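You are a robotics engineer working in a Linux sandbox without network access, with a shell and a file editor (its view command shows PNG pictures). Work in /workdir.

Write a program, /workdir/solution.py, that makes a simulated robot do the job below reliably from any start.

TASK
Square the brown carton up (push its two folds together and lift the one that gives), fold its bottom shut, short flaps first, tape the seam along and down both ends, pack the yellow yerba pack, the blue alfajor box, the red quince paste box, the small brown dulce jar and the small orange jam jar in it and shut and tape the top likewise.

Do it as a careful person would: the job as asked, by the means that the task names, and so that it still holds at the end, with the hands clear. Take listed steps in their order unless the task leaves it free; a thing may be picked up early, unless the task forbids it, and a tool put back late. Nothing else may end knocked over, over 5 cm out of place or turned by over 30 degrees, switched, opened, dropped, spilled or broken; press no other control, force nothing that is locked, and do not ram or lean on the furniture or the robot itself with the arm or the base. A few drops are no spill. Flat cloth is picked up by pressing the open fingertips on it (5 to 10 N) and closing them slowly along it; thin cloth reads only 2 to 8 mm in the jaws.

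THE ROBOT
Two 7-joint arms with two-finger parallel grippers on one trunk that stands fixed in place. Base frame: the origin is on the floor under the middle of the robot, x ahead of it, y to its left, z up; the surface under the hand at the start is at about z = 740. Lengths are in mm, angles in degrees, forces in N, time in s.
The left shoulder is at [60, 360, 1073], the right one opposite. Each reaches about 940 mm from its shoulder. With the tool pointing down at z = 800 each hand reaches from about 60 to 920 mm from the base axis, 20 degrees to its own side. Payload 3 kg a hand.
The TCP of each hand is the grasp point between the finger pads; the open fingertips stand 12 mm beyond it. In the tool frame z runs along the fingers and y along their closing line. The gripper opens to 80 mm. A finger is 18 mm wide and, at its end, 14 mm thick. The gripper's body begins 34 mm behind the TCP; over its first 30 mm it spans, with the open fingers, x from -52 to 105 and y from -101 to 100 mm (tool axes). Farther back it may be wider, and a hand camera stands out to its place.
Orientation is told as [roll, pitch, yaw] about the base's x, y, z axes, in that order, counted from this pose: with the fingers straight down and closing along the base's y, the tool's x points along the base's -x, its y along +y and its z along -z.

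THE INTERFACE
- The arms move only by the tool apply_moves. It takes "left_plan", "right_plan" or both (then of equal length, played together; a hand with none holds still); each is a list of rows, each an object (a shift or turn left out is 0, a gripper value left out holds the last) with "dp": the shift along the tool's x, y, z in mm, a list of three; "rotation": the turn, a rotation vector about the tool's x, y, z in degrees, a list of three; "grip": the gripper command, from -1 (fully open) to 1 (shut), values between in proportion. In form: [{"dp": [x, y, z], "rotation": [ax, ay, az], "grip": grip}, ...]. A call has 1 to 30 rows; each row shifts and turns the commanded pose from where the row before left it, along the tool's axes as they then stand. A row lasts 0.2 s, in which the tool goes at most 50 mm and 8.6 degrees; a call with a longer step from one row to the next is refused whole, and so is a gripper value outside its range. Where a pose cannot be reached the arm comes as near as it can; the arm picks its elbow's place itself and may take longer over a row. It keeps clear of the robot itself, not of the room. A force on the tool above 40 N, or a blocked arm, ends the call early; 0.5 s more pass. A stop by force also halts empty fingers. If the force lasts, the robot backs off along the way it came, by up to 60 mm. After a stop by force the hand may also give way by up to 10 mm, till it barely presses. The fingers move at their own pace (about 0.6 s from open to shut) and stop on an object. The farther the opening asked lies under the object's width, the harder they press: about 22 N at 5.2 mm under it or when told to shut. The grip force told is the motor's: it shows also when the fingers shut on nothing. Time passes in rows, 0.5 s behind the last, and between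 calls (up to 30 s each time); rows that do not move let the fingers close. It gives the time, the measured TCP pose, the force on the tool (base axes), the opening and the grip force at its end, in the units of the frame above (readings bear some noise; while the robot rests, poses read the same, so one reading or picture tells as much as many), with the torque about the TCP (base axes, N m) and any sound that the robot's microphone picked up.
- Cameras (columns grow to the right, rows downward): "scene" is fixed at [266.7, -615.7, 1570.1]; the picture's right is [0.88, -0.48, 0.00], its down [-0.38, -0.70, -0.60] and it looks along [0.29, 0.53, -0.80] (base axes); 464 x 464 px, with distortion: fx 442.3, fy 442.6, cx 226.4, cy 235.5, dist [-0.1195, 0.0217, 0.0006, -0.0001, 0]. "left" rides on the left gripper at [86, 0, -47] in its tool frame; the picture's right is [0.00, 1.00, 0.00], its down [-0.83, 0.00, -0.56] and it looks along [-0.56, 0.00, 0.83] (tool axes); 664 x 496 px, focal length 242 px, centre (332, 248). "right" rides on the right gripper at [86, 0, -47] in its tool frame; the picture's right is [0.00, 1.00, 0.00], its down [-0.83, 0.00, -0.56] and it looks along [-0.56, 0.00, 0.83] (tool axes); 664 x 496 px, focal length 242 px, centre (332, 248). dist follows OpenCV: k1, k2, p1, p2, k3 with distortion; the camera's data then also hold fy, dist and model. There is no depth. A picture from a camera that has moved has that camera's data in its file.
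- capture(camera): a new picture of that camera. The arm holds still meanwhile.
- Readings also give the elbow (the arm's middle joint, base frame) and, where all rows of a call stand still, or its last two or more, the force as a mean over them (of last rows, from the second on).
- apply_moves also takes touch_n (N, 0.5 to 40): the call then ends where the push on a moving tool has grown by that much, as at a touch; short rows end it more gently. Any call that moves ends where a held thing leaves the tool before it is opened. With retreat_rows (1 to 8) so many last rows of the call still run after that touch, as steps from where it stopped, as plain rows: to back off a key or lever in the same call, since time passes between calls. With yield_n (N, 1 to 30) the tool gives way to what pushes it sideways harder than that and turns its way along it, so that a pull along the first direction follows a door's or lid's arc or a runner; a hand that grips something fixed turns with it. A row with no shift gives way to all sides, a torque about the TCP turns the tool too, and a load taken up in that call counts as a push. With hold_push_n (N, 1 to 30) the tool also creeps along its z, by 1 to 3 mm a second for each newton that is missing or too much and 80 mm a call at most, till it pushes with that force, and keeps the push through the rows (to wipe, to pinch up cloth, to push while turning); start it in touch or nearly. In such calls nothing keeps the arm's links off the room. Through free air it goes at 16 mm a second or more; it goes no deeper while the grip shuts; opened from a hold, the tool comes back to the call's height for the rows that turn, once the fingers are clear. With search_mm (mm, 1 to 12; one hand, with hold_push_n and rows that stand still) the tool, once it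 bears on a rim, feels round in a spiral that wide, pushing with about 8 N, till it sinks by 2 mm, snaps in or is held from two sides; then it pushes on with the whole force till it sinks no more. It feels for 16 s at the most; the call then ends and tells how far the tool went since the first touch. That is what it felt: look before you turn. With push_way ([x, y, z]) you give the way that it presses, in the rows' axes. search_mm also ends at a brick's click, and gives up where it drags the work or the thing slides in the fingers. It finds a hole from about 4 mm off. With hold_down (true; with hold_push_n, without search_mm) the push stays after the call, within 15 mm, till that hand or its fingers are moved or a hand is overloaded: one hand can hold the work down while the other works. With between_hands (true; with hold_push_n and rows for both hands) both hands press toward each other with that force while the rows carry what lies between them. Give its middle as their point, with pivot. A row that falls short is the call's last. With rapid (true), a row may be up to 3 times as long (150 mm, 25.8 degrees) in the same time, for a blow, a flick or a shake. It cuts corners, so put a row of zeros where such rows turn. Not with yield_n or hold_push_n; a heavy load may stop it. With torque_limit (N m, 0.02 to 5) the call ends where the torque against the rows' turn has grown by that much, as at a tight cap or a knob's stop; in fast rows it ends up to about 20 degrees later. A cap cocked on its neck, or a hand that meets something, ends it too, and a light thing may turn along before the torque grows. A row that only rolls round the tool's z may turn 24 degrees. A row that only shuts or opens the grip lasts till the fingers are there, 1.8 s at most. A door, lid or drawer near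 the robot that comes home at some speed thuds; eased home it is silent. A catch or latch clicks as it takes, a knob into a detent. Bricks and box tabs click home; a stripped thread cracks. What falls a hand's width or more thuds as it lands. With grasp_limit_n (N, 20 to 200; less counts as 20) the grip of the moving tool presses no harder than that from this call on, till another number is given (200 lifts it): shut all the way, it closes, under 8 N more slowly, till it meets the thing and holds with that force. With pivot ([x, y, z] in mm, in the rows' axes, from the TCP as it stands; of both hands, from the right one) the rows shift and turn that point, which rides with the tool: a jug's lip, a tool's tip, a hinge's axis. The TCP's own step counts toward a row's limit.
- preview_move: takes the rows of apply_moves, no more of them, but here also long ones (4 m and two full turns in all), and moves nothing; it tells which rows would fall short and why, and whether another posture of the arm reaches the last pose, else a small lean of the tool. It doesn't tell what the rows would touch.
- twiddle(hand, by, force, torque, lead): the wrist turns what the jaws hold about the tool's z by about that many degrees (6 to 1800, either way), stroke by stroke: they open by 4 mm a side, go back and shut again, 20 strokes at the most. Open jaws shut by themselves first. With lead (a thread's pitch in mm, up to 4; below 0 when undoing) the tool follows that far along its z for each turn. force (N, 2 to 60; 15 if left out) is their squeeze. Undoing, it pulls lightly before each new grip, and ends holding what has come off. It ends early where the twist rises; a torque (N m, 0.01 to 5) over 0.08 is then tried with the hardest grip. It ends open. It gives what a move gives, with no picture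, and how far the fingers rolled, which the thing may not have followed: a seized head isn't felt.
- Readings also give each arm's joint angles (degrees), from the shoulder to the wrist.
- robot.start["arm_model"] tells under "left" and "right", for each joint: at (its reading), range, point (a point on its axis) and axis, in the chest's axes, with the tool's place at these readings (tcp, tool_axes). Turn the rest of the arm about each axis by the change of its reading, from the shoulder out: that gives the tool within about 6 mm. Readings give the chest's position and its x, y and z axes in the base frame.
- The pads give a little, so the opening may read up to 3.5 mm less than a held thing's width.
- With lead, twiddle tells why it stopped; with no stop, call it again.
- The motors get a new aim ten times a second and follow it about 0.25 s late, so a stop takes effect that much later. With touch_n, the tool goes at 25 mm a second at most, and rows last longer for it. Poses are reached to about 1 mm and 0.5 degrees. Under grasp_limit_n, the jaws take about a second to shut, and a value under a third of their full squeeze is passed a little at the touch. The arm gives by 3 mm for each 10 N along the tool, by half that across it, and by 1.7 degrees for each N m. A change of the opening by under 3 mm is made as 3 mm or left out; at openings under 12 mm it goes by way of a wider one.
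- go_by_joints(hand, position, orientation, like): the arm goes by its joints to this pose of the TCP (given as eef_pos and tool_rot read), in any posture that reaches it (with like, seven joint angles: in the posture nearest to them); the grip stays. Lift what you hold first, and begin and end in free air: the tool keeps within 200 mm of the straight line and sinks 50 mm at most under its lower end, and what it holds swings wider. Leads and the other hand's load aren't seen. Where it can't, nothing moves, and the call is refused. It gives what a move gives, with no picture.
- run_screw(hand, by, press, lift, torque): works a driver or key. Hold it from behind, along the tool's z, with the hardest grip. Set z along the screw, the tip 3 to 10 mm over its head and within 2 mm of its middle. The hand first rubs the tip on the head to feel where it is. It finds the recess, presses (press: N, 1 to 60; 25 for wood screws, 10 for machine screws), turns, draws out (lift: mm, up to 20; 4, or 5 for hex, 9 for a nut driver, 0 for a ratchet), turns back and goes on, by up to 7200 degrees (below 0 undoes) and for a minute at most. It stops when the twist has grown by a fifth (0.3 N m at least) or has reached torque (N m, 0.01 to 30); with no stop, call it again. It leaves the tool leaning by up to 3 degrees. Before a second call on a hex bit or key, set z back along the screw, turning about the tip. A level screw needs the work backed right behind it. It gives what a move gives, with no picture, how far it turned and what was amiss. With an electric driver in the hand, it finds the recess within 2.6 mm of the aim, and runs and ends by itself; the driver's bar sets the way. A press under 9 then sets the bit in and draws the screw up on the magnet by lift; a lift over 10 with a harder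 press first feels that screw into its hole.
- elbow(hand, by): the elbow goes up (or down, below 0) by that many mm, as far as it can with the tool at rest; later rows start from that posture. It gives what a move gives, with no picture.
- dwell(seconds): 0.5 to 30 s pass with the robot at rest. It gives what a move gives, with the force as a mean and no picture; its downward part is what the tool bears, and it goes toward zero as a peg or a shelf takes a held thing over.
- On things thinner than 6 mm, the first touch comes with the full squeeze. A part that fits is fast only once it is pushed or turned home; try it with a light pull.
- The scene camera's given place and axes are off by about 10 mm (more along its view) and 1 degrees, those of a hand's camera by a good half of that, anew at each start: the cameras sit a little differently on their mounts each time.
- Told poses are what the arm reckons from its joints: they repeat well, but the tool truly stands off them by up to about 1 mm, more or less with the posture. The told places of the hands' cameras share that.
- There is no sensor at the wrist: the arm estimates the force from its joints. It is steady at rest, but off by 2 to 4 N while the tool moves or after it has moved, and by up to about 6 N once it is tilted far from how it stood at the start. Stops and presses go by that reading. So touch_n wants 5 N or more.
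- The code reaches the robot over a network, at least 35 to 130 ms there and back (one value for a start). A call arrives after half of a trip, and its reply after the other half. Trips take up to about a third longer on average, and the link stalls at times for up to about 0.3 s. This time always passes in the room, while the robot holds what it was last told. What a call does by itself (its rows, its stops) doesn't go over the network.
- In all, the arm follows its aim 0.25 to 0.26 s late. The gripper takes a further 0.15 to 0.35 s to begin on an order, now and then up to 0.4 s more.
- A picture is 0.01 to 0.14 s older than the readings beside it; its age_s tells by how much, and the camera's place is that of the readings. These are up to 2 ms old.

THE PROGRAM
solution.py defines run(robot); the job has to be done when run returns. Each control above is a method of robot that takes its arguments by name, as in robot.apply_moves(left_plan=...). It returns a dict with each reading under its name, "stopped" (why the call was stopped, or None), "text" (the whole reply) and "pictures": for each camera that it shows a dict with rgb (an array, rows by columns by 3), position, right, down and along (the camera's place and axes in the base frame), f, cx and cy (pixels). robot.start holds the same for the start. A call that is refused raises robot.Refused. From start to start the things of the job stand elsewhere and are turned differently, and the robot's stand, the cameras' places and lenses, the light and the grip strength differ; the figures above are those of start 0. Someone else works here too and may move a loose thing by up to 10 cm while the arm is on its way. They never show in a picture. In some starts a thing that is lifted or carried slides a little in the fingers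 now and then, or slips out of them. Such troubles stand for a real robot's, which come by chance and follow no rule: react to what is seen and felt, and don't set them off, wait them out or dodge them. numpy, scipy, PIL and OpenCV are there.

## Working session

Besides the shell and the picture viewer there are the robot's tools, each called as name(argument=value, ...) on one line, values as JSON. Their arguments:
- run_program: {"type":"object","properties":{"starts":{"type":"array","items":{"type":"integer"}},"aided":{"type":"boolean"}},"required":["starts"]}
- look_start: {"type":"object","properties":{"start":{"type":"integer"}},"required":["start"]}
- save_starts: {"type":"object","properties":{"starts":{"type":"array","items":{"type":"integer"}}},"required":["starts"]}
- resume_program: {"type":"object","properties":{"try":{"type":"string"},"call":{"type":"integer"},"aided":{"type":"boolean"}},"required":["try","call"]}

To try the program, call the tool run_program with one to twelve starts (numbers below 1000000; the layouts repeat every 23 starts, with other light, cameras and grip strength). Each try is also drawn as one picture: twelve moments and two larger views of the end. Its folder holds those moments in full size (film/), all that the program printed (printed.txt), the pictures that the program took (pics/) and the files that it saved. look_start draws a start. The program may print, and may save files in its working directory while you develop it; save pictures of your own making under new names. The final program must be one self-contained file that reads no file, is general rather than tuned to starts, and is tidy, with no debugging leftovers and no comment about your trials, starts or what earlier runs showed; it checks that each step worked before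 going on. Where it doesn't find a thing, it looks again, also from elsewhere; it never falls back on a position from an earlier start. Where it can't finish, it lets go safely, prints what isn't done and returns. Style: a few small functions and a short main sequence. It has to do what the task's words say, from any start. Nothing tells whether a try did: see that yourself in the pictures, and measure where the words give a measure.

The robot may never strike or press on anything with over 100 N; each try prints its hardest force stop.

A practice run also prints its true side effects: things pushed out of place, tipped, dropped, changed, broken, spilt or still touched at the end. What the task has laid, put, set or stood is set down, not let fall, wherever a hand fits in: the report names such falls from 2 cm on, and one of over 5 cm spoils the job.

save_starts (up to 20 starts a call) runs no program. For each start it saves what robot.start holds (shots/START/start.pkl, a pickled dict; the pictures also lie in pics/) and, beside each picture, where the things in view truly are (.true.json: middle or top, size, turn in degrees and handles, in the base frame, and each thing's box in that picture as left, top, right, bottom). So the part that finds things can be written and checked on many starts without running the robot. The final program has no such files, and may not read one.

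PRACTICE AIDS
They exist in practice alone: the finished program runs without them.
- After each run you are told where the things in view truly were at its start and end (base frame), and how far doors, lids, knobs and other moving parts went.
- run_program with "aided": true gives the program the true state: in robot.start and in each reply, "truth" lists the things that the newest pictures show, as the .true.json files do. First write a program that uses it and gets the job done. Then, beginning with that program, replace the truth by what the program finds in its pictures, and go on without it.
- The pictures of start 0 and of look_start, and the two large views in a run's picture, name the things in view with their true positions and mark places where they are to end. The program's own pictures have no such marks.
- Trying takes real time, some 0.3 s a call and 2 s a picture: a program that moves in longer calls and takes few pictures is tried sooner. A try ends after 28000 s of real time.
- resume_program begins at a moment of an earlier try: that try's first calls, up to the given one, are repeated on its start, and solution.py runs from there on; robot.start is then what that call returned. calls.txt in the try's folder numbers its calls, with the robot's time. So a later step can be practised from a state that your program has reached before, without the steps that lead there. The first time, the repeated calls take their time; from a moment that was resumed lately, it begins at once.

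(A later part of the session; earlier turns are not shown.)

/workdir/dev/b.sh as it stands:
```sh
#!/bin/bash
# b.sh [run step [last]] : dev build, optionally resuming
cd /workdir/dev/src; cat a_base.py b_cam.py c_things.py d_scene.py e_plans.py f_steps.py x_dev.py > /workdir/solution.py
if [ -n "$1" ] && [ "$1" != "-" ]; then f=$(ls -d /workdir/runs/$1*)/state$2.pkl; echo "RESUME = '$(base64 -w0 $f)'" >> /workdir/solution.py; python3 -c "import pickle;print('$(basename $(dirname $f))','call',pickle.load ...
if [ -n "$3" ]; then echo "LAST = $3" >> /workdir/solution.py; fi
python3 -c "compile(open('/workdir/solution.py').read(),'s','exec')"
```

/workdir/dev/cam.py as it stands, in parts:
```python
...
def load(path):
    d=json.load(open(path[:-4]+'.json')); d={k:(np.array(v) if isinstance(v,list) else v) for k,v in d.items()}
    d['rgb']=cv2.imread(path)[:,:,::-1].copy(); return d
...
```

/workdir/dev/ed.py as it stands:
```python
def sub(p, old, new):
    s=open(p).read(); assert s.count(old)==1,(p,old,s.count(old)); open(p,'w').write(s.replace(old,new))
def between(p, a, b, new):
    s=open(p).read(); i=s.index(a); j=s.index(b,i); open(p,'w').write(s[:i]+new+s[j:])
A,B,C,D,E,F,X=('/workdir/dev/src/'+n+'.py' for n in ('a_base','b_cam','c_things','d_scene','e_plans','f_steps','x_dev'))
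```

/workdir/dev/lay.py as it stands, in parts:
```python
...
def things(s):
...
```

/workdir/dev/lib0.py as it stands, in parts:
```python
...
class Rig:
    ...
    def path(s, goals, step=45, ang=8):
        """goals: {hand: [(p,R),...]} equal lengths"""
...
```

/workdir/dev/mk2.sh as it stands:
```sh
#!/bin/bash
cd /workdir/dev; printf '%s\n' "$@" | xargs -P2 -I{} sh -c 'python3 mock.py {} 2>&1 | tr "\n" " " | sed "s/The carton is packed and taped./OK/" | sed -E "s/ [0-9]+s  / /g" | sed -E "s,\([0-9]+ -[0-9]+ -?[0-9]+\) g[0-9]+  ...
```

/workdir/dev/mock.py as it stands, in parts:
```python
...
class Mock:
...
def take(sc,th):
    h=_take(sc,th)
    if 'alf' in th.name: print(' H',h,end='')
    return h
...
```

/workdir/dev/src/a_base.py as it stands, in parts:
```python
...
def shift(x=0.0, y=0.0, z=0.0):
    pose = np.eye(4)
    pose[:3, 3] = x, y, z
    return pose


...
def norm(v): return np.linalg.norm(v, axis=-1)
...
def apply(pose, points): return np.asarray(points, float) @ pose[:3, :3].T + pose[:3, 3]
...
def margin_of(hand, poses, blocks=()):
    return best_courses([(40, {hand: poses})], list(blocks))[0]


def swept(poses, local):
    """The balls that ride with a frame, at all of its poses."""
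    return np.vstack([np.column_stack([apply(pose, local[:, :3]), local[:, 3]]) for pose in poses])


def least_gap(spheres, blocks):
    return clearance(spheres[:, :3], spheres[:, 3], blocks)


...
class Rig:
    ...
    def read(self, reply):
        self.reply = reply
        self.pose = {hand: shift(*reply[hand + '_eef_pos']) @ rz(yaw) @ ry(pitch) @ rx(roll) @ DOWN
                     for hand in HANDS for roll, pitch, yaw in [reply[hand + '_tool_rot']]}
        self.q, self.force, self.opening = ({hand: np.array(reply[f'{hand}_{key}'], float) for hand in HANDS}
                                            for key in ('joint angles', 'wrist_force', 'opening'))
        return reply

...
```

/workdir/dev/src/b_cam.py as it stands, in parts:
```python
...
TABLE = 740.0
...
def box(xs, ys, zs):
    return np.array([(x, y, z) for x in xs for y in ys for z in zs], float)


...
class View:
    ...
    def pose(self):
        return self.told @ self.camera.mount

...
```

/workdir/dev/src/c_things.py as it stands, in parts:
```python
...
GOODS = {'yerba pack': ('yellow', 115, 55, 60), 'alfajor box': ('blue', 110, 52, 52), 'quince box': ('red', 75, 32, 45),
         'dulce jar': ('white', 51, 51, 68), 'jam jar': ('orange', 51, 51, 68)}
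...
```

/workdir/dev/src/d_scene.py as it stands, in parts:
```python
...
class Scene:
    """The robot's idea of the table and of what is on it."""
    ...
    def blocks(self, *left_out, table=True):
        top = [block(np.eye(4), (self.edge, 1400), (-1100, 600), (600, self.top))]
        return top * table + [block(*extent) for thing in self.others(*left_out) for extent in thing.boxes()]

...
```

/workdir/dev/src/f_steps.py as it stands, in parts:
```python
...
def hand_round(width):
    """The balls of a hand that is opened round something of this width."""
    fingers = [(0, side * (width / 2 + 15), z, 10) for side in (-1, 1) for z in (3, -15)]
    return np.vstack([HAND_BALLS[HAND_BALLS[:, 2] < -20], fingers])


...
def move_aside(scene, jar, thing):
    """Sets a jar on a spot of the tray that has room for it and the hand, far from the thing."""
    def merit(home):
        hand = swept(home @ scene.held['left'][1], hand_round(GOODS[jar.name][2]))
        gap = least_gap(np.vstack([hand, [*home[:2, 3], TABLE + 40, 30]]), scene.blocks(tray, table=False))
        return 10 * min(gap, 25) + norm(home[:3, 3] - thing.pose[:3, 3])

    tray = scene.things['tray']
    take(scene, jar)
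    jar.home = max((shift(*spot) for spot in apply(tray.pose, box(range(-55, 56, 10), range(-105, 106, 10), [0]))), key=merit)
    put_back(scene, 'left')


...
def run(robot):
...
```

```bash
cd /workdir/dev; cat src/e_plans.py; cat src/d_scene.py
```

```text
# ---------------------------------------------------------------- strokes, mostly in the carton's frame

def skin(parts):
    """Balls without size all over convex parts."""
    points = [a + (b - a) * f for corners in parts for a in corners[::2] for b in corners[1::2] for f in np.linspace(0, 1, 9)]
    return np.insert(np.unique(np.round(np.array(points) / 10) * 10, axis=0), 3, 0, 1)


def drag_strokes(start, end):
    """The open right fingertips press on the flat carton and draw it along."""
    way = [blend(start, end, f) @ shift(0, -80, 22) @ DOWN for f in np.linspace(0, 1, 5)]
    return [(25, {'right': [raised(way[0], 90), raised(way[0], 12)]}), (2, {'right': way[:1]}), (10, {'right': way[1:]}),
            (40, {'right': [raised(way[-1], 90)]})]


def slid(angle):
    return 60 * (1 - cos(min(angle, 90)))


def stop_pose(angle, gap=0, up=0):
    """The edges of both left fingertips against the fold that stays on the table."""
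    lean = max(3, angle - 58)
    return shift(0, 120 - slid(angle) + gap, 1.9 + 22 * sin(lean) + up) @ rx(-lean) @ rz(-90) @ DOWN @ shift(9, 0, -12)


def straddle(angle, gap=0, up=0):
    """The outer finger of the open right hand behind the fold that rises, the inner one over the wall next to it."""
    press = np.interp(angle, (45, 75, 90, 110, 150), (0.5, 3, 5, 4, -1))
    height = 160 * sin(max(angle, 2)) + 3.5 - press + up
    return shift(0, -120 - slid(angle) - 160 * cos(angle) - gap, height) @ rx(8) @ DOWN @ shift(0, 40, -12)


def squaring_strokes(start):
    """Both folds are pushed together and one is lifted; then the right hand takes it past square, so that it stays."""
    def both(*stations): return {'left': [stop_pose(*s) for s in stations], 'right': [straddle(*s) for s in stations]}
    push = [(a, np.interp(a, (0, 2, 6, 15, 30, 60), (-1, -7, -8, -5, -3, 0))) for a in (0, 2, 6, 15, 30, 45, 60, 75, 85, 93)]
    return at(shift(0, slid(start)), [
        (25, both((start, 12, 100), (start, 12, 14))), (5, both((start, 12), *(s for s in push if s[0] >= start))),
        (20, {'left': [stop_pose(93, 25, 25), stop_pose(80, 70, 130), stop_pose(70, 150, 230)]}),
        (6, {'right': [straddle(a) for a in (100, 110, 122)]}), (2.5, {'right': [straddle(a) for a in (127, 132)]}),
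        (8, {'right': [straddle(a, 0, 2.5) for a in (120, 110, 100, 90)] + [straddle(80, 0, 8), straddle(75, 10, 12)]}),
        (40, {'right': [straddle(75, 10, 110)]})])


def turning_strokes(start, end, size, contact, roll, turn):
    """The fingertips of both hands clamp a box of this size, carry it while turning it about y, and set it down."""
    def clamp(*stations):
        frames = [blend(start, end, f) @ shift(*apply(shift(0, 0, z) @ ry(turn * f), (0, 0, contact))) for f, z, _ in stations]
        return pair(frames, [shift(0, size[1] / 2 + gap + 9 * abs(sin(lean))) @ ry(roll + turn * f) @ rx(lean - 90) @ rz(90)
                             @ DOWN @ shift(0, 0, -12) for f, _, gap in stations for lean in [14 * cos(roll + turn * f)]])
    first, top, last = size[2] / 2, np.hypot(size[0], size[2]) / 2 + 15, size[0 if turn == 90 else 2] / 2
    near, away, press = clamp((0, first, 22)), clamp((1, last - 1, 22)), -4.5
    return [(40, {hand: [raised(near[hand][0], 130), *near[hand]] for hand in HANDS}), (8, clamp((0, first, 6))),
            (3, clamp((0, first, press))), (15, clamp((0, top, press))),
            (20, clamp(*((f, top, press) for f in np.linspace(0, 1, 13)), (1, last + 8, press))),
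            (3, clamp((1, last - 1, press))), (6, away), (40, {hand: [raised(away[hand][0], 130)] for hand in HANDS})]


def standing_up_strokes(tube, angle, end):
    start = tube @ shift(0, -115 * cos(angle) / sin(angle))
    return turning_strokes(start, end @ rz(-90), (260, 247, 167), 32, -45, 90)


def flipping_strokes():
    return turning_strokes(np.eye(4), np.eye(4), (247, 167, 184), 25, -180, 180)


def shifting_strokes(start, end, diagonal=1, camera=0):
    """The open fingers of both hands close in on two opposite corners, and slide the shut carton along."""
    def cage(*stations):
        return {hand: [blend(start, end, f) @ rz(yaw) @ place(123.5 * diagonal, 83.5, BOTTOM_UP - 10 + up, 90 - 45 * diagonal)
                       @ place(gap - 31, 0, 0, camera + yaw) @ DOWN for f, gap, up in stations] for hand, yaw in zip(HANDS, (0, 180))}
    return [(25, cage((0, 25, 100), (0, 25, 0))), (6, cage((0, 1.5, 0))),
            (12, cage(*((f, 1.5, 0) for f in np.linspace(0, 1, 9)))), (20, cage((1, 25, 0), (1, 25, 100)))]


def sliding_strokes(start, end, height, camera):
    """The left hand pinches a standing long flap and slides the carton along."""
    way = [blend(start, end, f) @ shift(0, 81.75, height + 62) @ rz(camera) @ DOWN for f in np.linspace(0, 1, 9)]
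    return [(20, {'left': [raised(way[0], 70), way[0]]}), (15, {'left': way[1:]}), (30, {'left': [raised(way[-1], 70)]})]


def on_flap(half, hinge, r, angle, across=0):
    """A point on the outside of the flap that is hinged at y = half and folded in by the angle."""
    return shift(across, half, hinge) @ rx(angle) @ shift(0, 2, r) @ rx(-angle)


def end_push(r, angle, lean, height, across, yaw, pitch):
    """The inner finger of the open hand on the short flap at the end to which y points."""
    tip = on_flap(121.5, height - 2, r, angle, across) @ rx(-lean)
    return tip @ shift(0, 50) @ rz(yaw) @ ry(pitch) @ DOWN @ shift(0, 0, -11)


def bridge(angle):
    """The outer finger of the open hand on a short top flap, the other one reaching over the middle."""
    return on_flap(121.5, UPRIGHT - 2, 70 + max(angle, 0) / 30, angle, -50) @ shift(0, -41 - angle / 15) @ ry(6) @ DOWN @ shift(8, 0, -11)


def side_push(r, angle, height, lean):
    """Both fingertips on the left long flap."""
    edge = np.interp(angle, (30, 90), (9, -7))
    return on_flap(81.75, height + 2, r, angle) @ rx(-lean) @ rz(-90) @ DOWN @ shift(edge, 0, -11)


def bottom_ends_strokes():
    """The short bottom flaps go far in, so that they stay down by themselves."""
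    stations = ((60, -30, 30), (55, 0, 30), (55, 30, 30), (48, 50, 30), (48, 70, 30), (48, 90, 30), (45, 120, 30),
                (42, 130, 25), (38, 140, 20), (35, 150, 15))
    way = [end_push(*station, BOTTOM_UP, -10, 180, 0) for station in stations]
    return [(25, pair(rz(-90), [raised(way[0], 110), way[0]])), (6, pair(rz(-90), way[1:])),
            (1, pair(rz(-90), [shift(0, 2.5) @ way[-1]])),
            (10, pair(rz(-90), way[-2:4:-1] + [shift(0, 30, 110) @ way[3]]))]


def bottom_sides_strokes():
    way = [side_push(r, a, BOTTOM_UP, 30) for r, a in ((60, -30), (55, 0), (55, 30), (52, 60), (48, 80), (48, 91))]
    return [(25, pair(np.eye(4), [raised(way[0], 90), way[0]])), (7, pair(np.eye(4), way[1:])),
            (12, pair(np.eye(4), way[-2:1:-1] + [shift(0, 50, 90) @ way[2]]))]


def spreading_strokes():
    """Fingertips inside the long top flaps bend them outwards."""
    def inside(angle):
        return shift(0, 81.75, UPRIGHT + 2) @ rx(-angle) @ shift(0, -2, 58) @ rx(angle - 18) @ rz(-90) @ DOWN @ shift(-9, 0, -12)
    return [(20, pair(np.eye(4), [shift(0, 80, 90) @ inside(-12), raised(inside(-12), 50), inside(-12)])),
            (7, pair(np.eye(4), [inside(a) for a in np.linspace(0, 68, 6)])),
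            (15, pair(np.eye(4), [inside(34), inside(5), raised(inside(5), 90)]))]


def top_ends_strokes():
    """The left hand folds the far short flap and comes down on the near one, which the right hand folds and leaves."""
    stations = ((-18, -18, 66, -20), (0, 0, 66, -20), (20, 20, 64, -16), (40, 40, 60, -10), (40, 70, 52, -3),
                (40, 97, 45, 4), (65, 97, 45, 4), (88, 97, 45, 4))
    plan = {'left': [rz(-90) @ bridge(far) for far, *_ in stations],
            'right': [rz(90) @ end_push(r, near, lean, UPRIGHT, -5, 0, -10) for _, near, r, lean in stations]}
    return [(20, {hand: [raised(poses[0], 70), poses[0]] for hand, poses in plan.items()}), (7, part(plan, 1)),
            (10, {'right': [shift(*d) @ plan['right'][-1] for d in ((-10, -5, 30), (-20, -55, 75), (-20, -150, 115))]})]


def top_sides_strokes():
    """The right long flap takes the short ones over from the left hand, which then folds the other long flap.

    The fingertips rub down the flaps as they push, which keeps the carton from sliding away.
    """
    def pushes(lean, *stations): return [side_push(r, angle, UPRIGHT, lean) for r, angle in stations]
    def back(lean): return pushes(lean, (48, 70), (48, 50), (48, 30)) + [shift(0, 60, 100) @ side_push(58, 20, UPRIGHT, lean)]
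    fold = (72, -50), (75, -30), (72, -10), (66, 10), (61, 30), (58, 45), (54, 70), (48, 89)
    right, left, held = [rz(180) @ pose for pose in pushes(42, *fold)], pushes(25, *fold), rz(-90) @ bridge(88)
    return [(25, {'right': [shift(0, -20, 90) @ right[0], right[0]]}), (8, {'right': right[1:6]}),
            (12, {'left': [shift(0, 10, 50) @ held, shift(0, 80, 130) @ held, raised(left[0], 90)]}), (8, {'right': right[6:]}),
            (8, {'left': left}), (12, {'left': back(25), 'right': [rz(180) @ pose for pose in back(42)]})]


# the hand leans so that the handle lies against its camera; the roll's weight would turn the gun in the fingers otherwise
GUN_GRASP = shift(-38, -17, 29) @ ry(-19) @ DOWN
GUN_BALLS = np.array([(-138, -17, 29, 20), (-100, -17, 29, 20), (35, 9, 29, 60), (95, -20, 29, 42), (135, -42, 29, 36)], float)


def taping_strokes(height, press=0, longer=0):
    """The gun's roller goes up the far end, along the seam and down the near end, where the blade cuts the tape.

    On the ends the aim goes ever deeper, because the handle gives way in the fingers. The open left fingertips
    hold both long flaps down: first ahead of the gun and then, having let it by, behind it.
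    """
    def gun(*stations):
        return {'right': [shift(x, 0, height + 3.75 + z) @ ry(90 - tilt) @ rx(90) @ shift(-141.5 - longer, 50.5, -29) @ GUN_GRASP
                          for x, z, tilt in stations]}

    def hold(*stations): return {'left': [shift(x, y, height + z) @ DOWN for x, y, z in stations]}
    return [*at(shift(-90, -150, 30), [(25, gun((150, 40, 0)))]), (25, hold((-80, 0, 100), (-80, 0, 70))), (8, hold((-80, 0, 7.75))),
            (20, gun((150, 40, 0), (150, -42, 0))), (6, gun((126 - press, -42, 0), (118 - press, -6, 0))),
            (5, gun((118, 5, 0), (117, 21, 0), (108, 21, 0))), (1.5, gun((108, 2, 0))),
            (8, hold((-80, 0, 7.75))), (8, gun((102, 9.5, 0), (40, 9.5, 0))),
            (20, hold((-80, 0, 55), (-80, 0, 100), (-60, 190, 110))), (10, gun((-90, 8.5, 30), (-112, 5, 55))),
            (25, hold((60, 190, 110), (60, 50, 60), (60, 0, 35))), (8, hold((60, 0, 7.75))),
            (5, gun((-124, 5, 62), (-140, 3, 65), (-138, -8, 65))), (6, gun((press - 122, -12, 65), (press - 114, -40, 65))),
            (4, gun((press - 113, -42, 45))), (10, gun((-165, -40, 42), (-175, 30, 42))), (20, hold((60, 0, 35), (40, 60, 100)))]


# where each good is let down (x, tilt); how it may be held (y, pitch, side); from where to where the shut fingers then
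# shove it (x, z, tilt), and how far they open to press it against the end
BOX_HOLDS = ((-8, 12, -1), (-8, 12, 1), (0, 25, -1), (0, 25, 1))
PACKING = {'yerba pack': ((-38, -22), BOX_HOLDS, ((0, 46, 0), (-12, 46, -8)), 80),
           'alfajor box': ((24, 10), ((-16, 8, -1), *BOX_HOLDS), ((-24, 51, -10), (14, 56, 0)), 64),
           'quince box': ((-24, -10), BOX_HOLDS, ((10, 41, 0), (-12, 41, 0)), 0),
           'dulce jar': ((12, 0), ((15, 18, -1), (-15, 6, 1)), (), 0),
           'jam jar': ((12, 0), ((-44, -8, -1), (-44, -16, -1)), (), 0)}
GRIP_DEPTH = 5


def slot(x, z, tilt, y, pitch, side):
    """The left hand in the carton, closing along it, with its camera to the side and the fingers swung to x by the tilt."""
    return shift(x, y * side, z) @ ry(-tilt) @ rz(-90 * side) @ ry(pitch) @ DOWN


def packing_strokes(name, hold):
    (x, tilt), (_, _, width, height) = PACKING[name][0], GOODS[name]
    z = 3.5 + (height - GRIP_DEPTH) * cos(tilt) + width / 2 * abs(sin(tilt))
    entry = [(0, 120)] if tilt else [(0, 145), (x, 125)]       # the hand's body is between the short flaps by then
    return [(20, {'left': [slot(*station, 0, *hold) for station in [(0, 290), *entry]] + [slot(x, z + 14, tilt, *hold)]}),
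            (3, {'left': [slot(x, z - 4, tilt, *hold)]}),
            (15, {'left': [slot(x, z, tilt, *hold) @ shift(0, 0, -25), slot(x / 2, height + 40, 0, *hold)]}),
            (30, {'left': [slot(0, 120, 0, *hold), slot(0, 270, 0, 0, 18, hold[2])]})]


def shoving_strokes(name, hold):
    behind, against = PACKING[name][2]
    if name == 'alfajor box':                   # it leans on the inner flap's edge at first, and creeps to the right there
        hold = {-1: (2, 17, -1), 1: (-16, 8, 1)}[hold[2]]
    way = [slot(*station, *hold) for station in ((behind[0], GOODS[name][3] + 30, behind[2]), behind, against)]
    return [(10, {'left': way[:2]}), (5, {'left': way[2:]})]


# ---------------------------------------------------------------- knowing where things are

# places of the left and the right camera for looking round: x, y, z, yaw and pitch of the hand
LOOKOUTS = [((400, 200, 1250, 0, 15), (400, -300, 1250, 0, 15)), ((580, 20, 1200, 70, 0), (560, -600, 1200, 90, 10)),
            ((580, 200, 1170, 0, 15), (500, -600, 1170, 0, 15)), ((600, 400, 1200, -90, 10), (540, -130, 1200, -70, 0)),
            ((520, 100, 1180, -40, -10), (520, -400, 1180, 10, -12)), ((380, 180, 1130, -30, -10), (380, -330, 1130, 20, -10))]


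class Scene:
    """The robot's idea of the table and of what is on it."""

    def __init__(self, rig):
        self.rig, self.cameras = rig, {hand: Camera() for hand in HANDS}
        self.things = {thing.name: thing for thing in inventory()}
        self.carton, self.gun = self.things['carton'], self.things['tape gun']
        self.edge, self.top = 250, TABLE + 220      # until it is surveyed, the table counts as full
        self.held = {}                              # hand: the thing, the hand's poses at and over it, and its width

    def others(self, *left_out):
        return [thing for thing in self.things.values() if thing.on_table and thing not in left_out]

    def blocks(self, *left_out, table=True):
        top = [block(np.eye(4), (self.edge, 1400), (-1100, 600), (600, self.top))]
        return top * table + [block(*extent) for thing in self.others(*left_out) for extent in thing.boxes()]

    def look(self, hand):
        rig, other = self.rig, other_hand(hand)
        view = View(self.cameras[hand], rig.robot.capture(camera=hand)['pictures'][hand])
        gap = rig.opening[hand] / 2
        own = [np.vstack([box((-11, 11), side * (gap + np.array([-3, 17])), [14]),
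                          box((-13, 15), side * (gap + np.array([-3, 30])), [-38])]) for side in (-1, 1)]
        centres, radii = balls(other, rig.q[other], rig.load[other])
        view.mask_robot([apply(rig.pose[hand], points) for points in own + [box((-20, 0), (-100, 100), (-36, -34))]],
                        np.column_stack([centres, radii + 12]))
        return view

    def look_round(self):
        views = []
        for places in LOOKOUTS:
            poses = [place(x, y, z, yaw) @ ry(pitch) @ DOWN @ shift(-86, 0, 47) for x, y, z, yaw, pitch in places]
            self.rig.travel([(40, {hand: [pose] for hand, pose in zip(HANDS, poses)})], self.blocks())
            views += [self.look(hand) for hand in HANDS]
        return views

    def survey(self):
        self.rig.grip(HANDS, 80)
        views = self.look_round()
        calibrate(views, list(self.cameras.values()))
        lines = box(range(120, 600, 2), range(-700, 300, 20), [TABLE]).reshape(240, -1, 3)
        pale = sum(pick(view.likeness('pale'), view.project(lines)) for view in views).mean(1)
        self.edge = 126 + 2 * int(np.argmax(pale[6:] - pale[:-6]))
        for thing in self.things.values():
            self.find(thing, views)
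        self.top = TABLE

    def watch(self, thing, hands=HANDS, turn=0):
        """Pictures of a thing from above and from the side of each hand."""
        x, y, z = thing.middle()
        wide, height, plan = thing is self.carton, max(2 * z - TABLE + 90, TABLE + 320), {}
        for hand in hands:
            yaw = {'left': -110, 'right': 70}[hand] * wide + turn
            poses = [place(x, y, height, yaw + aside) @ shift(-60 - 170 * wide - back) @ ry(-15 * wide) @ DOWN
                     for back in (0, 100) for aside in (0, 20, -20, 40, -40, 60, -60)]
            plan[hand] = [next((pose for pose in poses if margin_of(hand, [pose], self.blocks()) > 12), poses[0])]
        self.approach([(40, plan)], 80)
        return [self.look(hand) for hand in hands]

    def spot(self, thing, views, anywhere):
        """Fits a thing to the views, leaving out what other things hide."""
        for view in views:
            def distance(item): return norm(item.middle() - view.pose[:3, 3])
            screens = [other for other in self.others(thing) if other.middle()[2] > TABLE + 12
                       and (anywhere or distance(other) < distance(thing))]
            view.hidden = view.robot | view.cover([apply(frame, box(*spans)) for other in screens for frame, *spans in other.boxes()])
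        area = box(range(self.edge - 20, self.edge + 780, 6), range(-950, 450, 6), [0])[:, :2] if anywhere else None
        guess = np.eye(4) if thing.pose is None else thing.pose
        pose, shape, quality = locate(views, thing.colour, thing.model, guess, thing.shape, area, thing.turn)
        return pose if thing.turn else shift(*pose[:3, 3]), shape, quality

    def find(self, thing, views=None, hands=HANDS):
        """Brings a thing's place and shape up to date, looking again from elsewhere if need be. Returns the views."""
        for attempt in range(4):
            if attempt or not views:
                views = self.look_round() if thing.pose is None or attempt == 3 else self.watch(thing, hands, (0, 30, -30)[attempt])
            found = [] if thing.pose is None else [self.spot(thing, views, False)]
            if not found or found[0][2] < 0.6:
                found.append(self.spot(thing, views, True))
            pose, shape, quality = max(found, key=lambda result: result[2])
            if quality > (0.25 if thing.name == 'leaflet' else 0.45):
                thing.pose, thing.shape, thing.on_table = pose, shape, True
                return views
        raise Trouble(f'the {thing.name} is not to be found')

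    def expect(self, pose=None, model=None, shape=None):
        """Looks for the carton as a step should have left it. Returns the views."""
        carton = self.carton
        before = carton.pose, carton.model, carton.shape
        carton.pose, carton.model, carton.shape = (old if new is None else new for old, new in zip(before, (pose, model, shape)))
        try:
            return self.find(carton)
        except Trouble:
            carton.pose, carton.model, carton.shape = before
            raise

    def approach(self, strokes, opening, *touched, kept=(), then=()):
        """Takes the hands round everything to where the strokes begin; empty ones are set to the opening."""
        empty = [hand for hand in joined(strokes) if hand not in (*kept, *self.held)]
        if empty:
            self.rig.grip(empty, opening)
        self.rig.travel(strokes, self.blocks(), self.blocks(*touched), kept, then)

    def reach(self, strokes, opening):
        """Approaches the carton, and makes sure that it has not been moved meanwhile."""
        carton, seen = self.carton, self.carton.pose
        self.approach(strokes, opening, carton)
        views = [self.look(hand) for hand in HANDS]
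        pose, _, quality = self.spot(carton, views, False)
        if quality < 0.4:
            pose, _, quality = self.spot(carton, views, True)
        if quality > 0.4 and apart(pose, seen) > 12:
            self.find(carton)
            require(apart(carton.pose, seen) < 8, 'the carton has been moved')
            self.approach(strokes, opening, carton)

    def choose_site(self, places, costs, tasks, spheres, slide=None):
        """The best of the places (x, y, yaw) for tasks made in the carton's frame: clear of all things, and in reach."""
        def margins(site):
            if slide is not None:
                gaps = [least_gap(swept([blend(self.carton.pose, site, f)], slide), things) for f in np.linspace(0, 1, 9)]
                yield 30 + 3 * (min(gaps) - min(gaps[0], 10))
            for k, strokes in enumerate(list(tasks)):       # the task that turned a place down last is tried first
                tasks.insert(0, tasks.pop(k))
                yield 1.5 * best_courses(at(site, strokes), everything)[0] + 3

        things, everything = self.blocks(self.carton, table=False) + BODY[1:], self.blocks(self.carton)
        spheres = np.vstack([spheres] + [swept(poses, HAND_BALLS) for task in tasks for poses in joined(task).values()])
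        sites = [place(x, y, TABLE, yaw) for x, y, yaw in places]
        hopes = np.array([min(least_gap(swept([site], spheres), things), 30) for site in sites]) - costs
        best, chosen = -999, None
        for k in np.argsort(-hopes):
            value = hopes[k]
            for margin in margins(sites[k]) if value > best else ():
                value = min(value, margin - costs[k])
                if value <= best:
                    break
            if value > best:
                best, chosen = value, sites[k]
        return chosen
```

```bash
cd /workdir/dev; ./b.sh -; export OMP_NUM_THREADS=1; time ./mk2.sh 4 5 6 21
```

```text
4 496     (598 -166 21) g57 m[8,30] 47s J6  (642 -195 17) g33 m[25] 1s cage2:19/161  (601 -176 21) g59 m[12,30,16,32,19] 39s H (-16, 8, -1) [dul 0 l24] J14 OUTTraceback (most recent call last):   File "/workdir/dev/mock.py", line 79, in <module>     Scene.start=st; r=Mock(st); r.G={}; t=time.time(); print(st,LAY[str(st)]['edge'],end=''); run(r); print({k:g for k,g in r.G.items() if g<8},f'{time.time()-t:.0f}s')      
5 448      (596 -124 19) g31 m[20] 1s cage0:26/161  (589 -185 25) g75 m[16,29,22,32,22] 34s H (-16, 8, -1)OK {} 98s 
6 398      (500 -177 1) g28 m[29] 1s cage3:20/161  (541 -133 36) g65 m[18,29,20,32,27] 17s J11 H (-16, 8, -1) J12 J13 J14 J15OK {} 51s 
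21 498  (628 -51 -20) g39 m[30,27] (628 -51 -20) g39 m[30,27]  (600 -166 20) g130 m[6,30] (643 -109 1) g27 m[28] 1s cage2:20/161  (603 -176 21) g66 m[12,30,14,32,19] 71s H (-16, 8, -1) J14 [jam 0 l18]OK {} 150s 
real	4m8.328s
user	6m12.634s
sys	0m17.784s
```

```bash
cd /workdir/dev; cat mock.py; cat src/x_dev.py; export OMP_NUM_THREADS=1; time python3 mock.py 4 2>&1 | tail -30
```

```text
import sys,json,time,numpy as np
SRC='/workdir/dev/src/'
for f in ('a_base','b_cam','c_things','d_scene','e_plans','f_steps'): exec(compile(open(SRC+f+'.py').read(),f,'exec'))
np.set_printoptions(suppress=True,precision=1,linewidth=200)
import pickle,warnings; warnings.simplefilter('ignore')
LAY=json.load(open('/workdir/dev/layouts.json'))
class Mock:
    class Refused(Exception): pass
    def __init__(s,start):
        S=pickle.load(open(f'/workdir/shots/{start}/start.pkl','rb')); s.q={h:np.array(S[h+'_joint angles']) for h in HANDS}
        s.p={h:sided(h,joint_frames(s.q[h][None])[0,-1]) for h in HANDS}; s.o={h:80. for h in HANDS}; s.start=s.rep(); s.n=0; s.low=99
    def rep(s,stop=None):
        r={'stopped':stop,'text':'heard rip'}
        for h in HANDS:
            e=Rotation.from_matrix((s.p[h]@DOWN)[:3,:3]).as_euler('xyz',degrees=True)
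            r.update({h+'_eef_pos':s.p[h][:3,3],h+'_tool_rot':e,h+'_joint angles':s.q[h],h+'_wrist_force':[0,0,0],h+'_opening':s.o[h],h+'_grip_force':35})
        return r
    def apply_moves(s,left_plan=None,right_plan=None,**k):
        s.n+=1
        P={h:r for h,r in (('left',left_plan),('right',right_plan)) if r}
        for i in range(len(next(iter(P.values())))):
            for h,rows in P.items():
                r=rows[i]
                if 'grip' in r: s.o[h]=40*(1-r['grip']); continue
                p=s.p[h]@shift(*r['dp'])@spin(r['rotation']); q=joint_courses(h,s.q[h][None],[p])[0,0]
                s.note('lim',np.minimum(q-LOW,HIGH-q).min()); s.note('jerk',35-np.abs(q-s.q[h]).max())
                s.p[h],s.q[h]=p,q
            g=ball_gaps(*balls('left',s.q['left']),*balls('right',s.q['right'])); s.note('hh',g[HAND:,HAND:].min()); g[HAND:,HAND:]=99; s.note('arm',g.min()-12)
        return s.rep()
    def note(s,k,v):
        if hasattr(s,'G'): k=s.step+':'+k; s.G[k]=min(s.G.get(k,99),round(v))
    def dwell(s,seconds): return s.rep()
    def go_by_joints(s,hand,position,orientation,like):
        s.n+=1; s.q[hand]=np.array(like); s.p[hand]=sided(hand,joint_frames(s.q[hand][None])[0,-1]); return s.rep()
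def survey(self):
    L=LAY[str(self.start)]; self.edge=L['edge']
    if self.rig: self.rig.robot.rig=self.rig
    for n,t in self.things.items(): t.pose=place(*L[n][:2],TABLE,L[n][2]); t.on_table=True; self.top=TABLE
def find(self,thing,views=None,hands=HANDS):
    if not views: self.watch(thing,hands)
    return []
Scene.look=lambda s,h:None; Scene.find=find; require=lambda c,t:(None if c or 'reach' not in t else print(' OUT',end='')); tape_shares=lambda *a:[0,0,0]; seen_inside=lambda *a:1; Scene.spot=lambda s,t,v,a:(t.pose,t.shape,1)
STEPS[0]=('look',survey)
_cs=Scene.choose_site
def cs(self,places,costs,tasks,spheres,slide=None):
    t=time.time(); s=_cs(self,places,costs,list(tasks),spheres,slide); plans=[joined(k) for k in tasks]; B=self.blocks(self.carton,table=False)
    g=min([least_gap(swept([s],spheres),B)]+[least_gap(swept([s@p for p in P],HAND_BALLS),B) for pl in plans for P in pl.values()])
    m=[round(best_courses(at(s,k),self.blocks(self.carton))[0]) for k in tasks]
    print(f'  ({s[0,3]:.0f} {s[1,3]:.0f} {heading(s):.0f}) g{g:.0f} m{m[:4]+[min(m[4:])] if len(m)>4 else m} {time.time()-t:.0f}s'.replace(', ',','),end='',flush=True)
    return s
Scene.choose_site=cs
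_cg=choose_grasp
_take=take
def take(sc,th):
    h=_take(sc,th)
    if 'alf' in th.name: print(' H',h,end='')
    return h
def choose_grasp(sc,th):
    r=_cg(sc,th); l=np.degrees(np.arcsin(r[0][1][2,1]))
    if (not r[2] or abs(l)>7) and getattr(sc,'said',0)!=(th.name,r[2],round(l)): print(f' [{th.name[:3]} {int(r[2])} l{l:.0f}]',end=''); sc.said=(th.name,r[2],round(l))
    return r
edge_contrast=lambda *a:1
_gs=Rig.go_straight
def gs(s,hand,*a):
    r=_gs(s,hand,*a)
    if not r: print(f' J{s.robot.step}',end='')
    return r
Rig.go_straight=gs
_ea=easiest
def easiest(sc,ch):
    r=_ea(sc,ch)
    if len(ch)==4: B=sc.blocks(sc.carton); print(f' cage{[c is r for c in ch].index(True)}:{best_courses(r,B)[0]:.0f}/{least_gap(np.vstack([swept(p,HAND_BALLS) for p in joined(r).values()]),B):.0f}',end='')
    return r
_succ=succeeds
def succeeds(scene,name,*a):
    scene.rig.robot.step=str([s[0] for s in STEPS].index(name)); return _succ(scene,name,*a)
if __name__=='__main__':
  for st in map(int,sys.argv[1:]):
    Scene.start=st; r=Mock(st); r.G={}; t=time.time(); print(st,LAY[str(st)]['edge'],end=''); run(r); print({k:g for k,g in r.G.items() if g<8},f'{time.time()-t:.0f}s')


import json, pickle, base64, time, traceback
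np.set_printoptions(suppress=True, precision=1, linewidth=200)
TRUE = {'carton': 'brown carton', 'leaflet': 'carton leaflet', 'tape gun': 'red tape gun', 'tray': 'green parts tray', 'yerba pack': 'yellow yerba pack', 'alfajor box': 'blue alfajor box',
        'quince box': 'red quince paste box', 'dulce jar': 'small brown dulce jar', 'jam jar': 'small orange jam jar'}
LOG = open('log.txt', 'w')
def log(*a): print(*a, file=LOG, flush=True)
class Spy:
    def __init__(self, robot, n):
        self.r, self.start, self.Refused, self.n, self.T, self.seen, self.pics = robot, robot.start, robot.Refused, n, {}, {}, {}
        self.note(robot.start); self.fmax = 0
    def note(self, rep):
        self.last = rep; self.grip = rep.get('right_grip_force', getattr(self, 'grip', 0))
        for t in rep.get('truth', []): self.T[t['name']] = t; self.seen[t['name']] = self.n
    def __getattr__(self, name):
        def call(**k):
            self.n += 1
            try: rep = getattr(self.r, name)(**k)
            except self.Refused as e: log('REFUSED', self.n, name, str(e)[:200], {a: np.round(b).tolist() for a, b in k.items() if a in ('position', 'like')}); raise
            self.note(rep)
            if name == 'capture': self.pics[self.n] = dict(self.T)
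            else:
                f = [np.round(rep[h + '_wrist_force']).astype(int).tolist() for h in HANDS]; self.fmax = max(self.fmax, *norm(np.array(f)))
                heard = [l for l in rep['text'].splitlines() if l.startswith('heard')]
                log(' ', self.n, name[:5], *[str(np.round(rep[h + '_joint angles']).astype(int).tolist()).replace(' ', '') for h in HANDS if h + '_plan' in k and name == 'apply_moves'], ''.join(h[0] for h in HANDS if h + '_plan' in k) or k.get('hand', ''), *[str(x).replace(' ', '') for x in f], rep['left_opening'], rep['right_opening'], (rep['stopped'] or '')[:150], *heard)
            return rep
        return call
def flaps(T):
    return ' '.join(n.split()[3][0].upper() + n.split()[2][0] + f"{t['now']:.0f}" for n, t in sorted(T.items(), key=lambda i: i[0].split()[::-1]) if n.startswith('brown carton') and n.endswith('flap') and 'now' in t) + \
        ''.join(f" w{t['now']:.0f}" for n, t in T.items() if n == 'brown carton left wall' and 'now' in t)
_spot, _find = Scene.spot, Scene.find
def spot(self, thing, views, anywhere):
    RECORDS.append(dict(dump(self, 0), name=thing.name, anywhere=anywhere, truth=dict(self.rig.robot.T), seen=dict(self.rig.robot.seen), views=[v.tag for v in views]))
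    r = _spot(self, thing, views, anywhere); self.qs.append(round(float(r[2]), 2)); return r
RECORDS, _look = [], Scene.look
def look(self, hand):
    v = _look(self, hand); v.tag = (len(self.rig.robot.pics), hand, cv2.imencode('.png', v.robot)[1].tobytes()); return v
Scene.look = look
def find(self, thing, views=None, hands=HANDS):
    self.qs = []; spy = self.rig.robot
    try: return _find(self, thing, views, hands)
    finally:
        t = spy.T.get(TRUE[thing.name]); err = ''
        if t and thing.pose is not None:
            d = apply(inv(thing.pose), t['centre'])[:2]; a = wrap(t['yaw'] - heading(thing.pose), 180)
            if thing.name == 'carton':
                if thing.model is tube_parts: a = wrap(a + 90, 180)
                else:
                    w = [apply(inv(thing.pose), spy.T[n]['centre'])[:2] for n in ('brown carton', 'brown carton back wall', 'brown carton left wall', 'brown carton right wall') if spy.n - spy.seen.get(n, -9) < 2]
                    d = np.mean([p - np.sign(p) * ([0, 81.75] if abs(p[1]) > abs(p[0]) else [121.75, 0]) for p in w], 0) if w else d
            err = f"err {d} {0 if 'jar' in thing.name else a:.1f}" + (f" age{spy.n - spy.seen[t['name']]}" if spy.n - spy.seen[t['name']] > 1 else '')
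        log('F', spy.n, thing.name, None if thing.pose is None else np.round([*thing.pose[:2, 3], heading(thing.pose)]), np.round(thing.shape) if len(thing.shape) else '', self.qs, err, flaps(spy.T) if thing.name == 'carton' else '')
Scene.spot, Scene.find = spot, find
_cs = Scene.choose_site
def cs(self, *a):
    s = _cs(self, *a); log('SITE', np.round([*s[:2, 3], heading(s)])); return s
Scene.choose_site = cs
_move = Rig.move
def _loud_move(self, plan, *a, **k):
    try: return _move(self, plan, *a, **k)
    except Trouble: log('TROUBLE', [l[:260] for l in self.reply['text'].splitlines() if 'short' in l or 'stop' in l][:2], self.q['left'].round(), self.q['right'].round(), [np.round(self.gaps(h, self.q[h][None], [])).ravel().tolist() for h in HANDS]); raise
Rig.move = _loud_move
def dump(scene, k):
    return dict(k=k, n=scene.rig.robot.n, edge=scene.edge, cams={h: (c.mount, c.gain) for h, c in scene.cameras.items()}, things={n: (t.pose if t.on_table or n == 'carton' else None, t.shape) for n, t in scene.things.items()},
                last={n: t.pose for n, t in scene.things.items()}, height=None if scene.carton.model is tube_parts else scene.carton.model(0, 0, 0, 0)[0][:, 2].max(), aim=scene.rig.aim)
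def restore(scene, S):
    scene.edge, scene.top = S['edge'], TABLE; scene.rig.aim = S['aim']
    for h, c in scene.cameras.items(): c.mount, c.gain = S['cams'][h]
    for n, t in scene.things.items(): t.pose, t.shape = S['things'][n]; t.on_table = t.pose is not None
    if S['height']: scene.carton.model = standing(int(S['height']))
def logged(f):
    def g(*a):
        r = f(*a); log('V', f.__name__, np.round(np.array(r, float), 2).tolist()); return r
    return g
tape_shares, seen_inside, edge_contrast = logged(tape_shares), logged(seen_inside), logged(edge_contrast)
def in_hand(rig):
    if not IN_HAND: return
    spy = rig.robot; spy.capture(camera='right'); t = spy.T['red tape gun']; G = inv(rig.pose['right'] @ inv(GUN_GRASP))
    log('G', spy.n, apply(G, t['centre']) - [0, 0, 29], apply(G, t['handles'][0]) - [-93, -17, 29], 'grip', spy.grip)
_follow = Rig.follow
def follow(self, strokes):
    heard = _follow(self, strokes)
    if len(self.load['right']) and any('right' in plan for _, plan in strokes): in_hand(self)
    return heard
Rig.follow = follow
_reach = Scene.reach
def reach(self, *a):
    self.qs = []; _reach(self, *a); log('R', self.qs)
Scene.reach = reach
RESUME, LAST, IN_HAND = None, 99, True
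def run(robot):
    S = RESUME and pickle.loads(base64.b64decode(RESUME))
    spy = Spy(robot, S['n'] if S else 0); scene = Scene(Rig(spy)); t0 = time.time()
    if S: restore(scene, S)
    def loud(step):
        def f(*a):
            try: step(*a)
            except Trouble as e: log('RETRY', spy.n, e); raise
        return f
    try:
        for k, (name, step, *details) in enumerate(STEPS):
            if S and k < S['k']: continue
            if k > LAST: break
            pickle.dump(dump(scene, k), open(f'state{k}.pkl', 'wb')); log('STEP', k, name, spy.n); spy.fmax = 0
            require(succeeds(scene, name, loud(step), *details), 'gave up')
            log('DONE', k, f'fmax {spy.fmax:.0f}')
        print('all done', spy.n, round(time.time() - t0))
    except Exception as e:
        log('FAILED', '' if isinstance(e, Trouble) else traceback.format_exc()[-900:]); print('failed at', name, spy.n, repr(e)[:200])
        for c in ('left', 'right', 'scene'): spy.capture(camera=c)
    open('npics.txt', 'w').write(str(len(spy.pics)))
    pickle.dump(RECORDS, open('records.pkl', 'wb'))
_ts = taping_strokes
def taping_strokes(height, press=0, longer=0):
    if longer or press: log('L', press, round(longer, 1))
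    return _ts(height, press, longer)
_take = take
def take(scene, thing):
    h = _take(scene, thing); log('H', thing.name, h, scene.rig.opening['left']); return h
4 496  (589 -263 7) g34 m[27,32] 1s  (589 -263 7) g34 m[27,32] 1s  (607 -165 100) g32 m[28,27] 1s  (598 -166 21) g57 m[8,30] 39s J6  (642 -195 17) g33 m[25] 1s cage2:19/161  (601 -176 21) g59 m[12,30,16,32,19] 32s H (-16, 8, -1) [dul 0 l24] J14 OUTTraceback (most recent call last):
  File "/workdir/dev/mock.py", line 79, in <module>
    Scene.start=st; r=Mock(st); r.G={}; t=time.time(); print(st,LAY[str(st)]['edge'],end=''); run(r); print({k:g for k,g in r.G.items() if g<8},f'{time.time()-t:.0f}s')
                                                                                              ~~~^^^
  File "f_steps", line 461, in run
  File "/workdir/dev/mock.py", line 76, in succeeds
    scene.rig.robot.step=str([s[0] for s in STEPS].index(name)); return _succ(scene,name,*a)
                                                                        ~~~~~^^^^^^^^^^^^^^^
  File "f_steps", line 451, in succeeds
  File "f_steps", line 388, in pack
  File "f_steps", line 354, in clear_the_way
  File "f_steps", line 328, in move_aside
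  File "f_steps", line 182, in put_back
  File "a_base", line 424, in travel
KeyError: 'left'
real	1m18.740s
user	1m15.466s
sys	0m3.233s
```

```bash
cd /workdir/dev; python3 - <<'E'
import sys; sys.path.insert(0,'/workdir/dev')
from ed import *
sub(F,'''    """Sets a jar on a spot of the tray that has room for it and the hand, far from the thing."""
    def merit(home):
        hand = swept(home @ scene.held['left'][1], hand_round(GOODS[jar.name][2]))
        gap = least_gap(np.vstack([hand, [*home[:2, 3], TABLE + 40, 30]]), scene.blocks(tray, table=False))
        return 10 * min(gap, 25) + norm(home[:3, 3] - thing.pose[:3, 3])

    tray = scene.things['tray']
    take(scene, jar)
    jar.home = max((shift(*spot) for spot in apply(tray.pose, box(range(-55, 56, 10), range(-105, 106, 10), [0]))), key=merit)
    put_back(scene, 'left')
''','''    """Sets a jar on a spot of the tray that is in reach and has room for it and the hand, far from the thing."""
    def merit(home):
        hand = swept(home @ poses, hand_round(GOODS[jar.name][2]))
        gap = least_gap(np.vstack([hand, [*home[:2, 3], TABLE + 40, 30]]), scene.blocks(tray, table=False))
        return 10 * min(gap, 25) + norm(home[:3, 3] - thing.pose[:3, 3])

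    take(scene, jar)
    tray, poses = scene.things['tray'], scene.held['left'][1]
    spots = [shift(*spot) for spot in apply(tray.pose, box(range(-55, 56, 10), range(-105, 106, 10), [0]))]
    reachable = (home for home in sorted(spots, key=merit, reverse=True) if margin_of('left', list(home @ poses)) > 0)
    jar.home = next(reachable, jar.home)
    put_back(scene, 'left')
''')
E
cat > /tmp/m4.py <<'E'
import sys; sys.argv=['x']
exec(open('/workdir/dev/mock.py').read().split("if __name__")[0])
_pb=put_back
def put_back(sc,h):
    t=sc.held[h][0]; print('\n put',t.name,t.pose[:2,3],t.home[:2,3], [margin_of(h,list(p@sc.held[h][1])) for p in (t.pose,t.home)], sc.things['tray'].pose[:2,3]); _pb(sc,h)
Scene.start=4; r=Mock(4); r.G={}; run(r); print({k:g for k,g in r.G.items() if g<8})
E
export OMP_NUM_THREADS=1; python3 /tmp/m4.py; python3 -c "
import json;print(json.load(open('layouts.json'))['4'])"
```

```text
  (589 -263 7) g34 m[27,32] 1s  (589 -263 7) g34 m[27,32] 1s  (607 -165 100) g32 m[28,27] 1s  (598 -166 21) g57 m[8,30] 41s J6
 put tape gun [ 732. -639.] [ 732. -639.] [np.float64(31.85575843190668), np.float64(31.85575843190668)] [821. 115.]
  (642 -195 17) g33 m[25] 1s cage2:19/161  (601 -176 21) g59 m[12,30,16,32,19] 35s H (-16, 8, -1) [dul 0 l24]
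 put jam jar [796. 185.] [775.7  53.4] [np.float64(24.527256906240815), np.float64(10.53327590659974)] [821. 115.]
 J14 [dul 0 l18] J15 J17
 put tape gun [ 732. -639.] [ 732. -639.] [np.float64(31.85575843190668), np.float64(31.85575843190668)] [821. 115.]
The carton is packed and taped.
{}
{'edge': 496, 'leaflet': [958, -334, -4], 'carton': [619.0, -287.0, 24.0], 'yerba pack': [812.0, 95.0, 155.0], 'alfajor box': [773.0, 12.0, 155.0], 'quince box': [869.0, 218.0, 155.0], 'dulce jar': [891.0, 141.0, 155.0], 'jam jar': [796.0, 185.0, 155.0], 'tape gun': [732.0, -639.0, 23.0], 'tray': [821.0, 115.0, 155.0]}
```

```bash
cd /workdir/dev; ./b.sh -; cp -r src bak093
```

```text
(no output)
```

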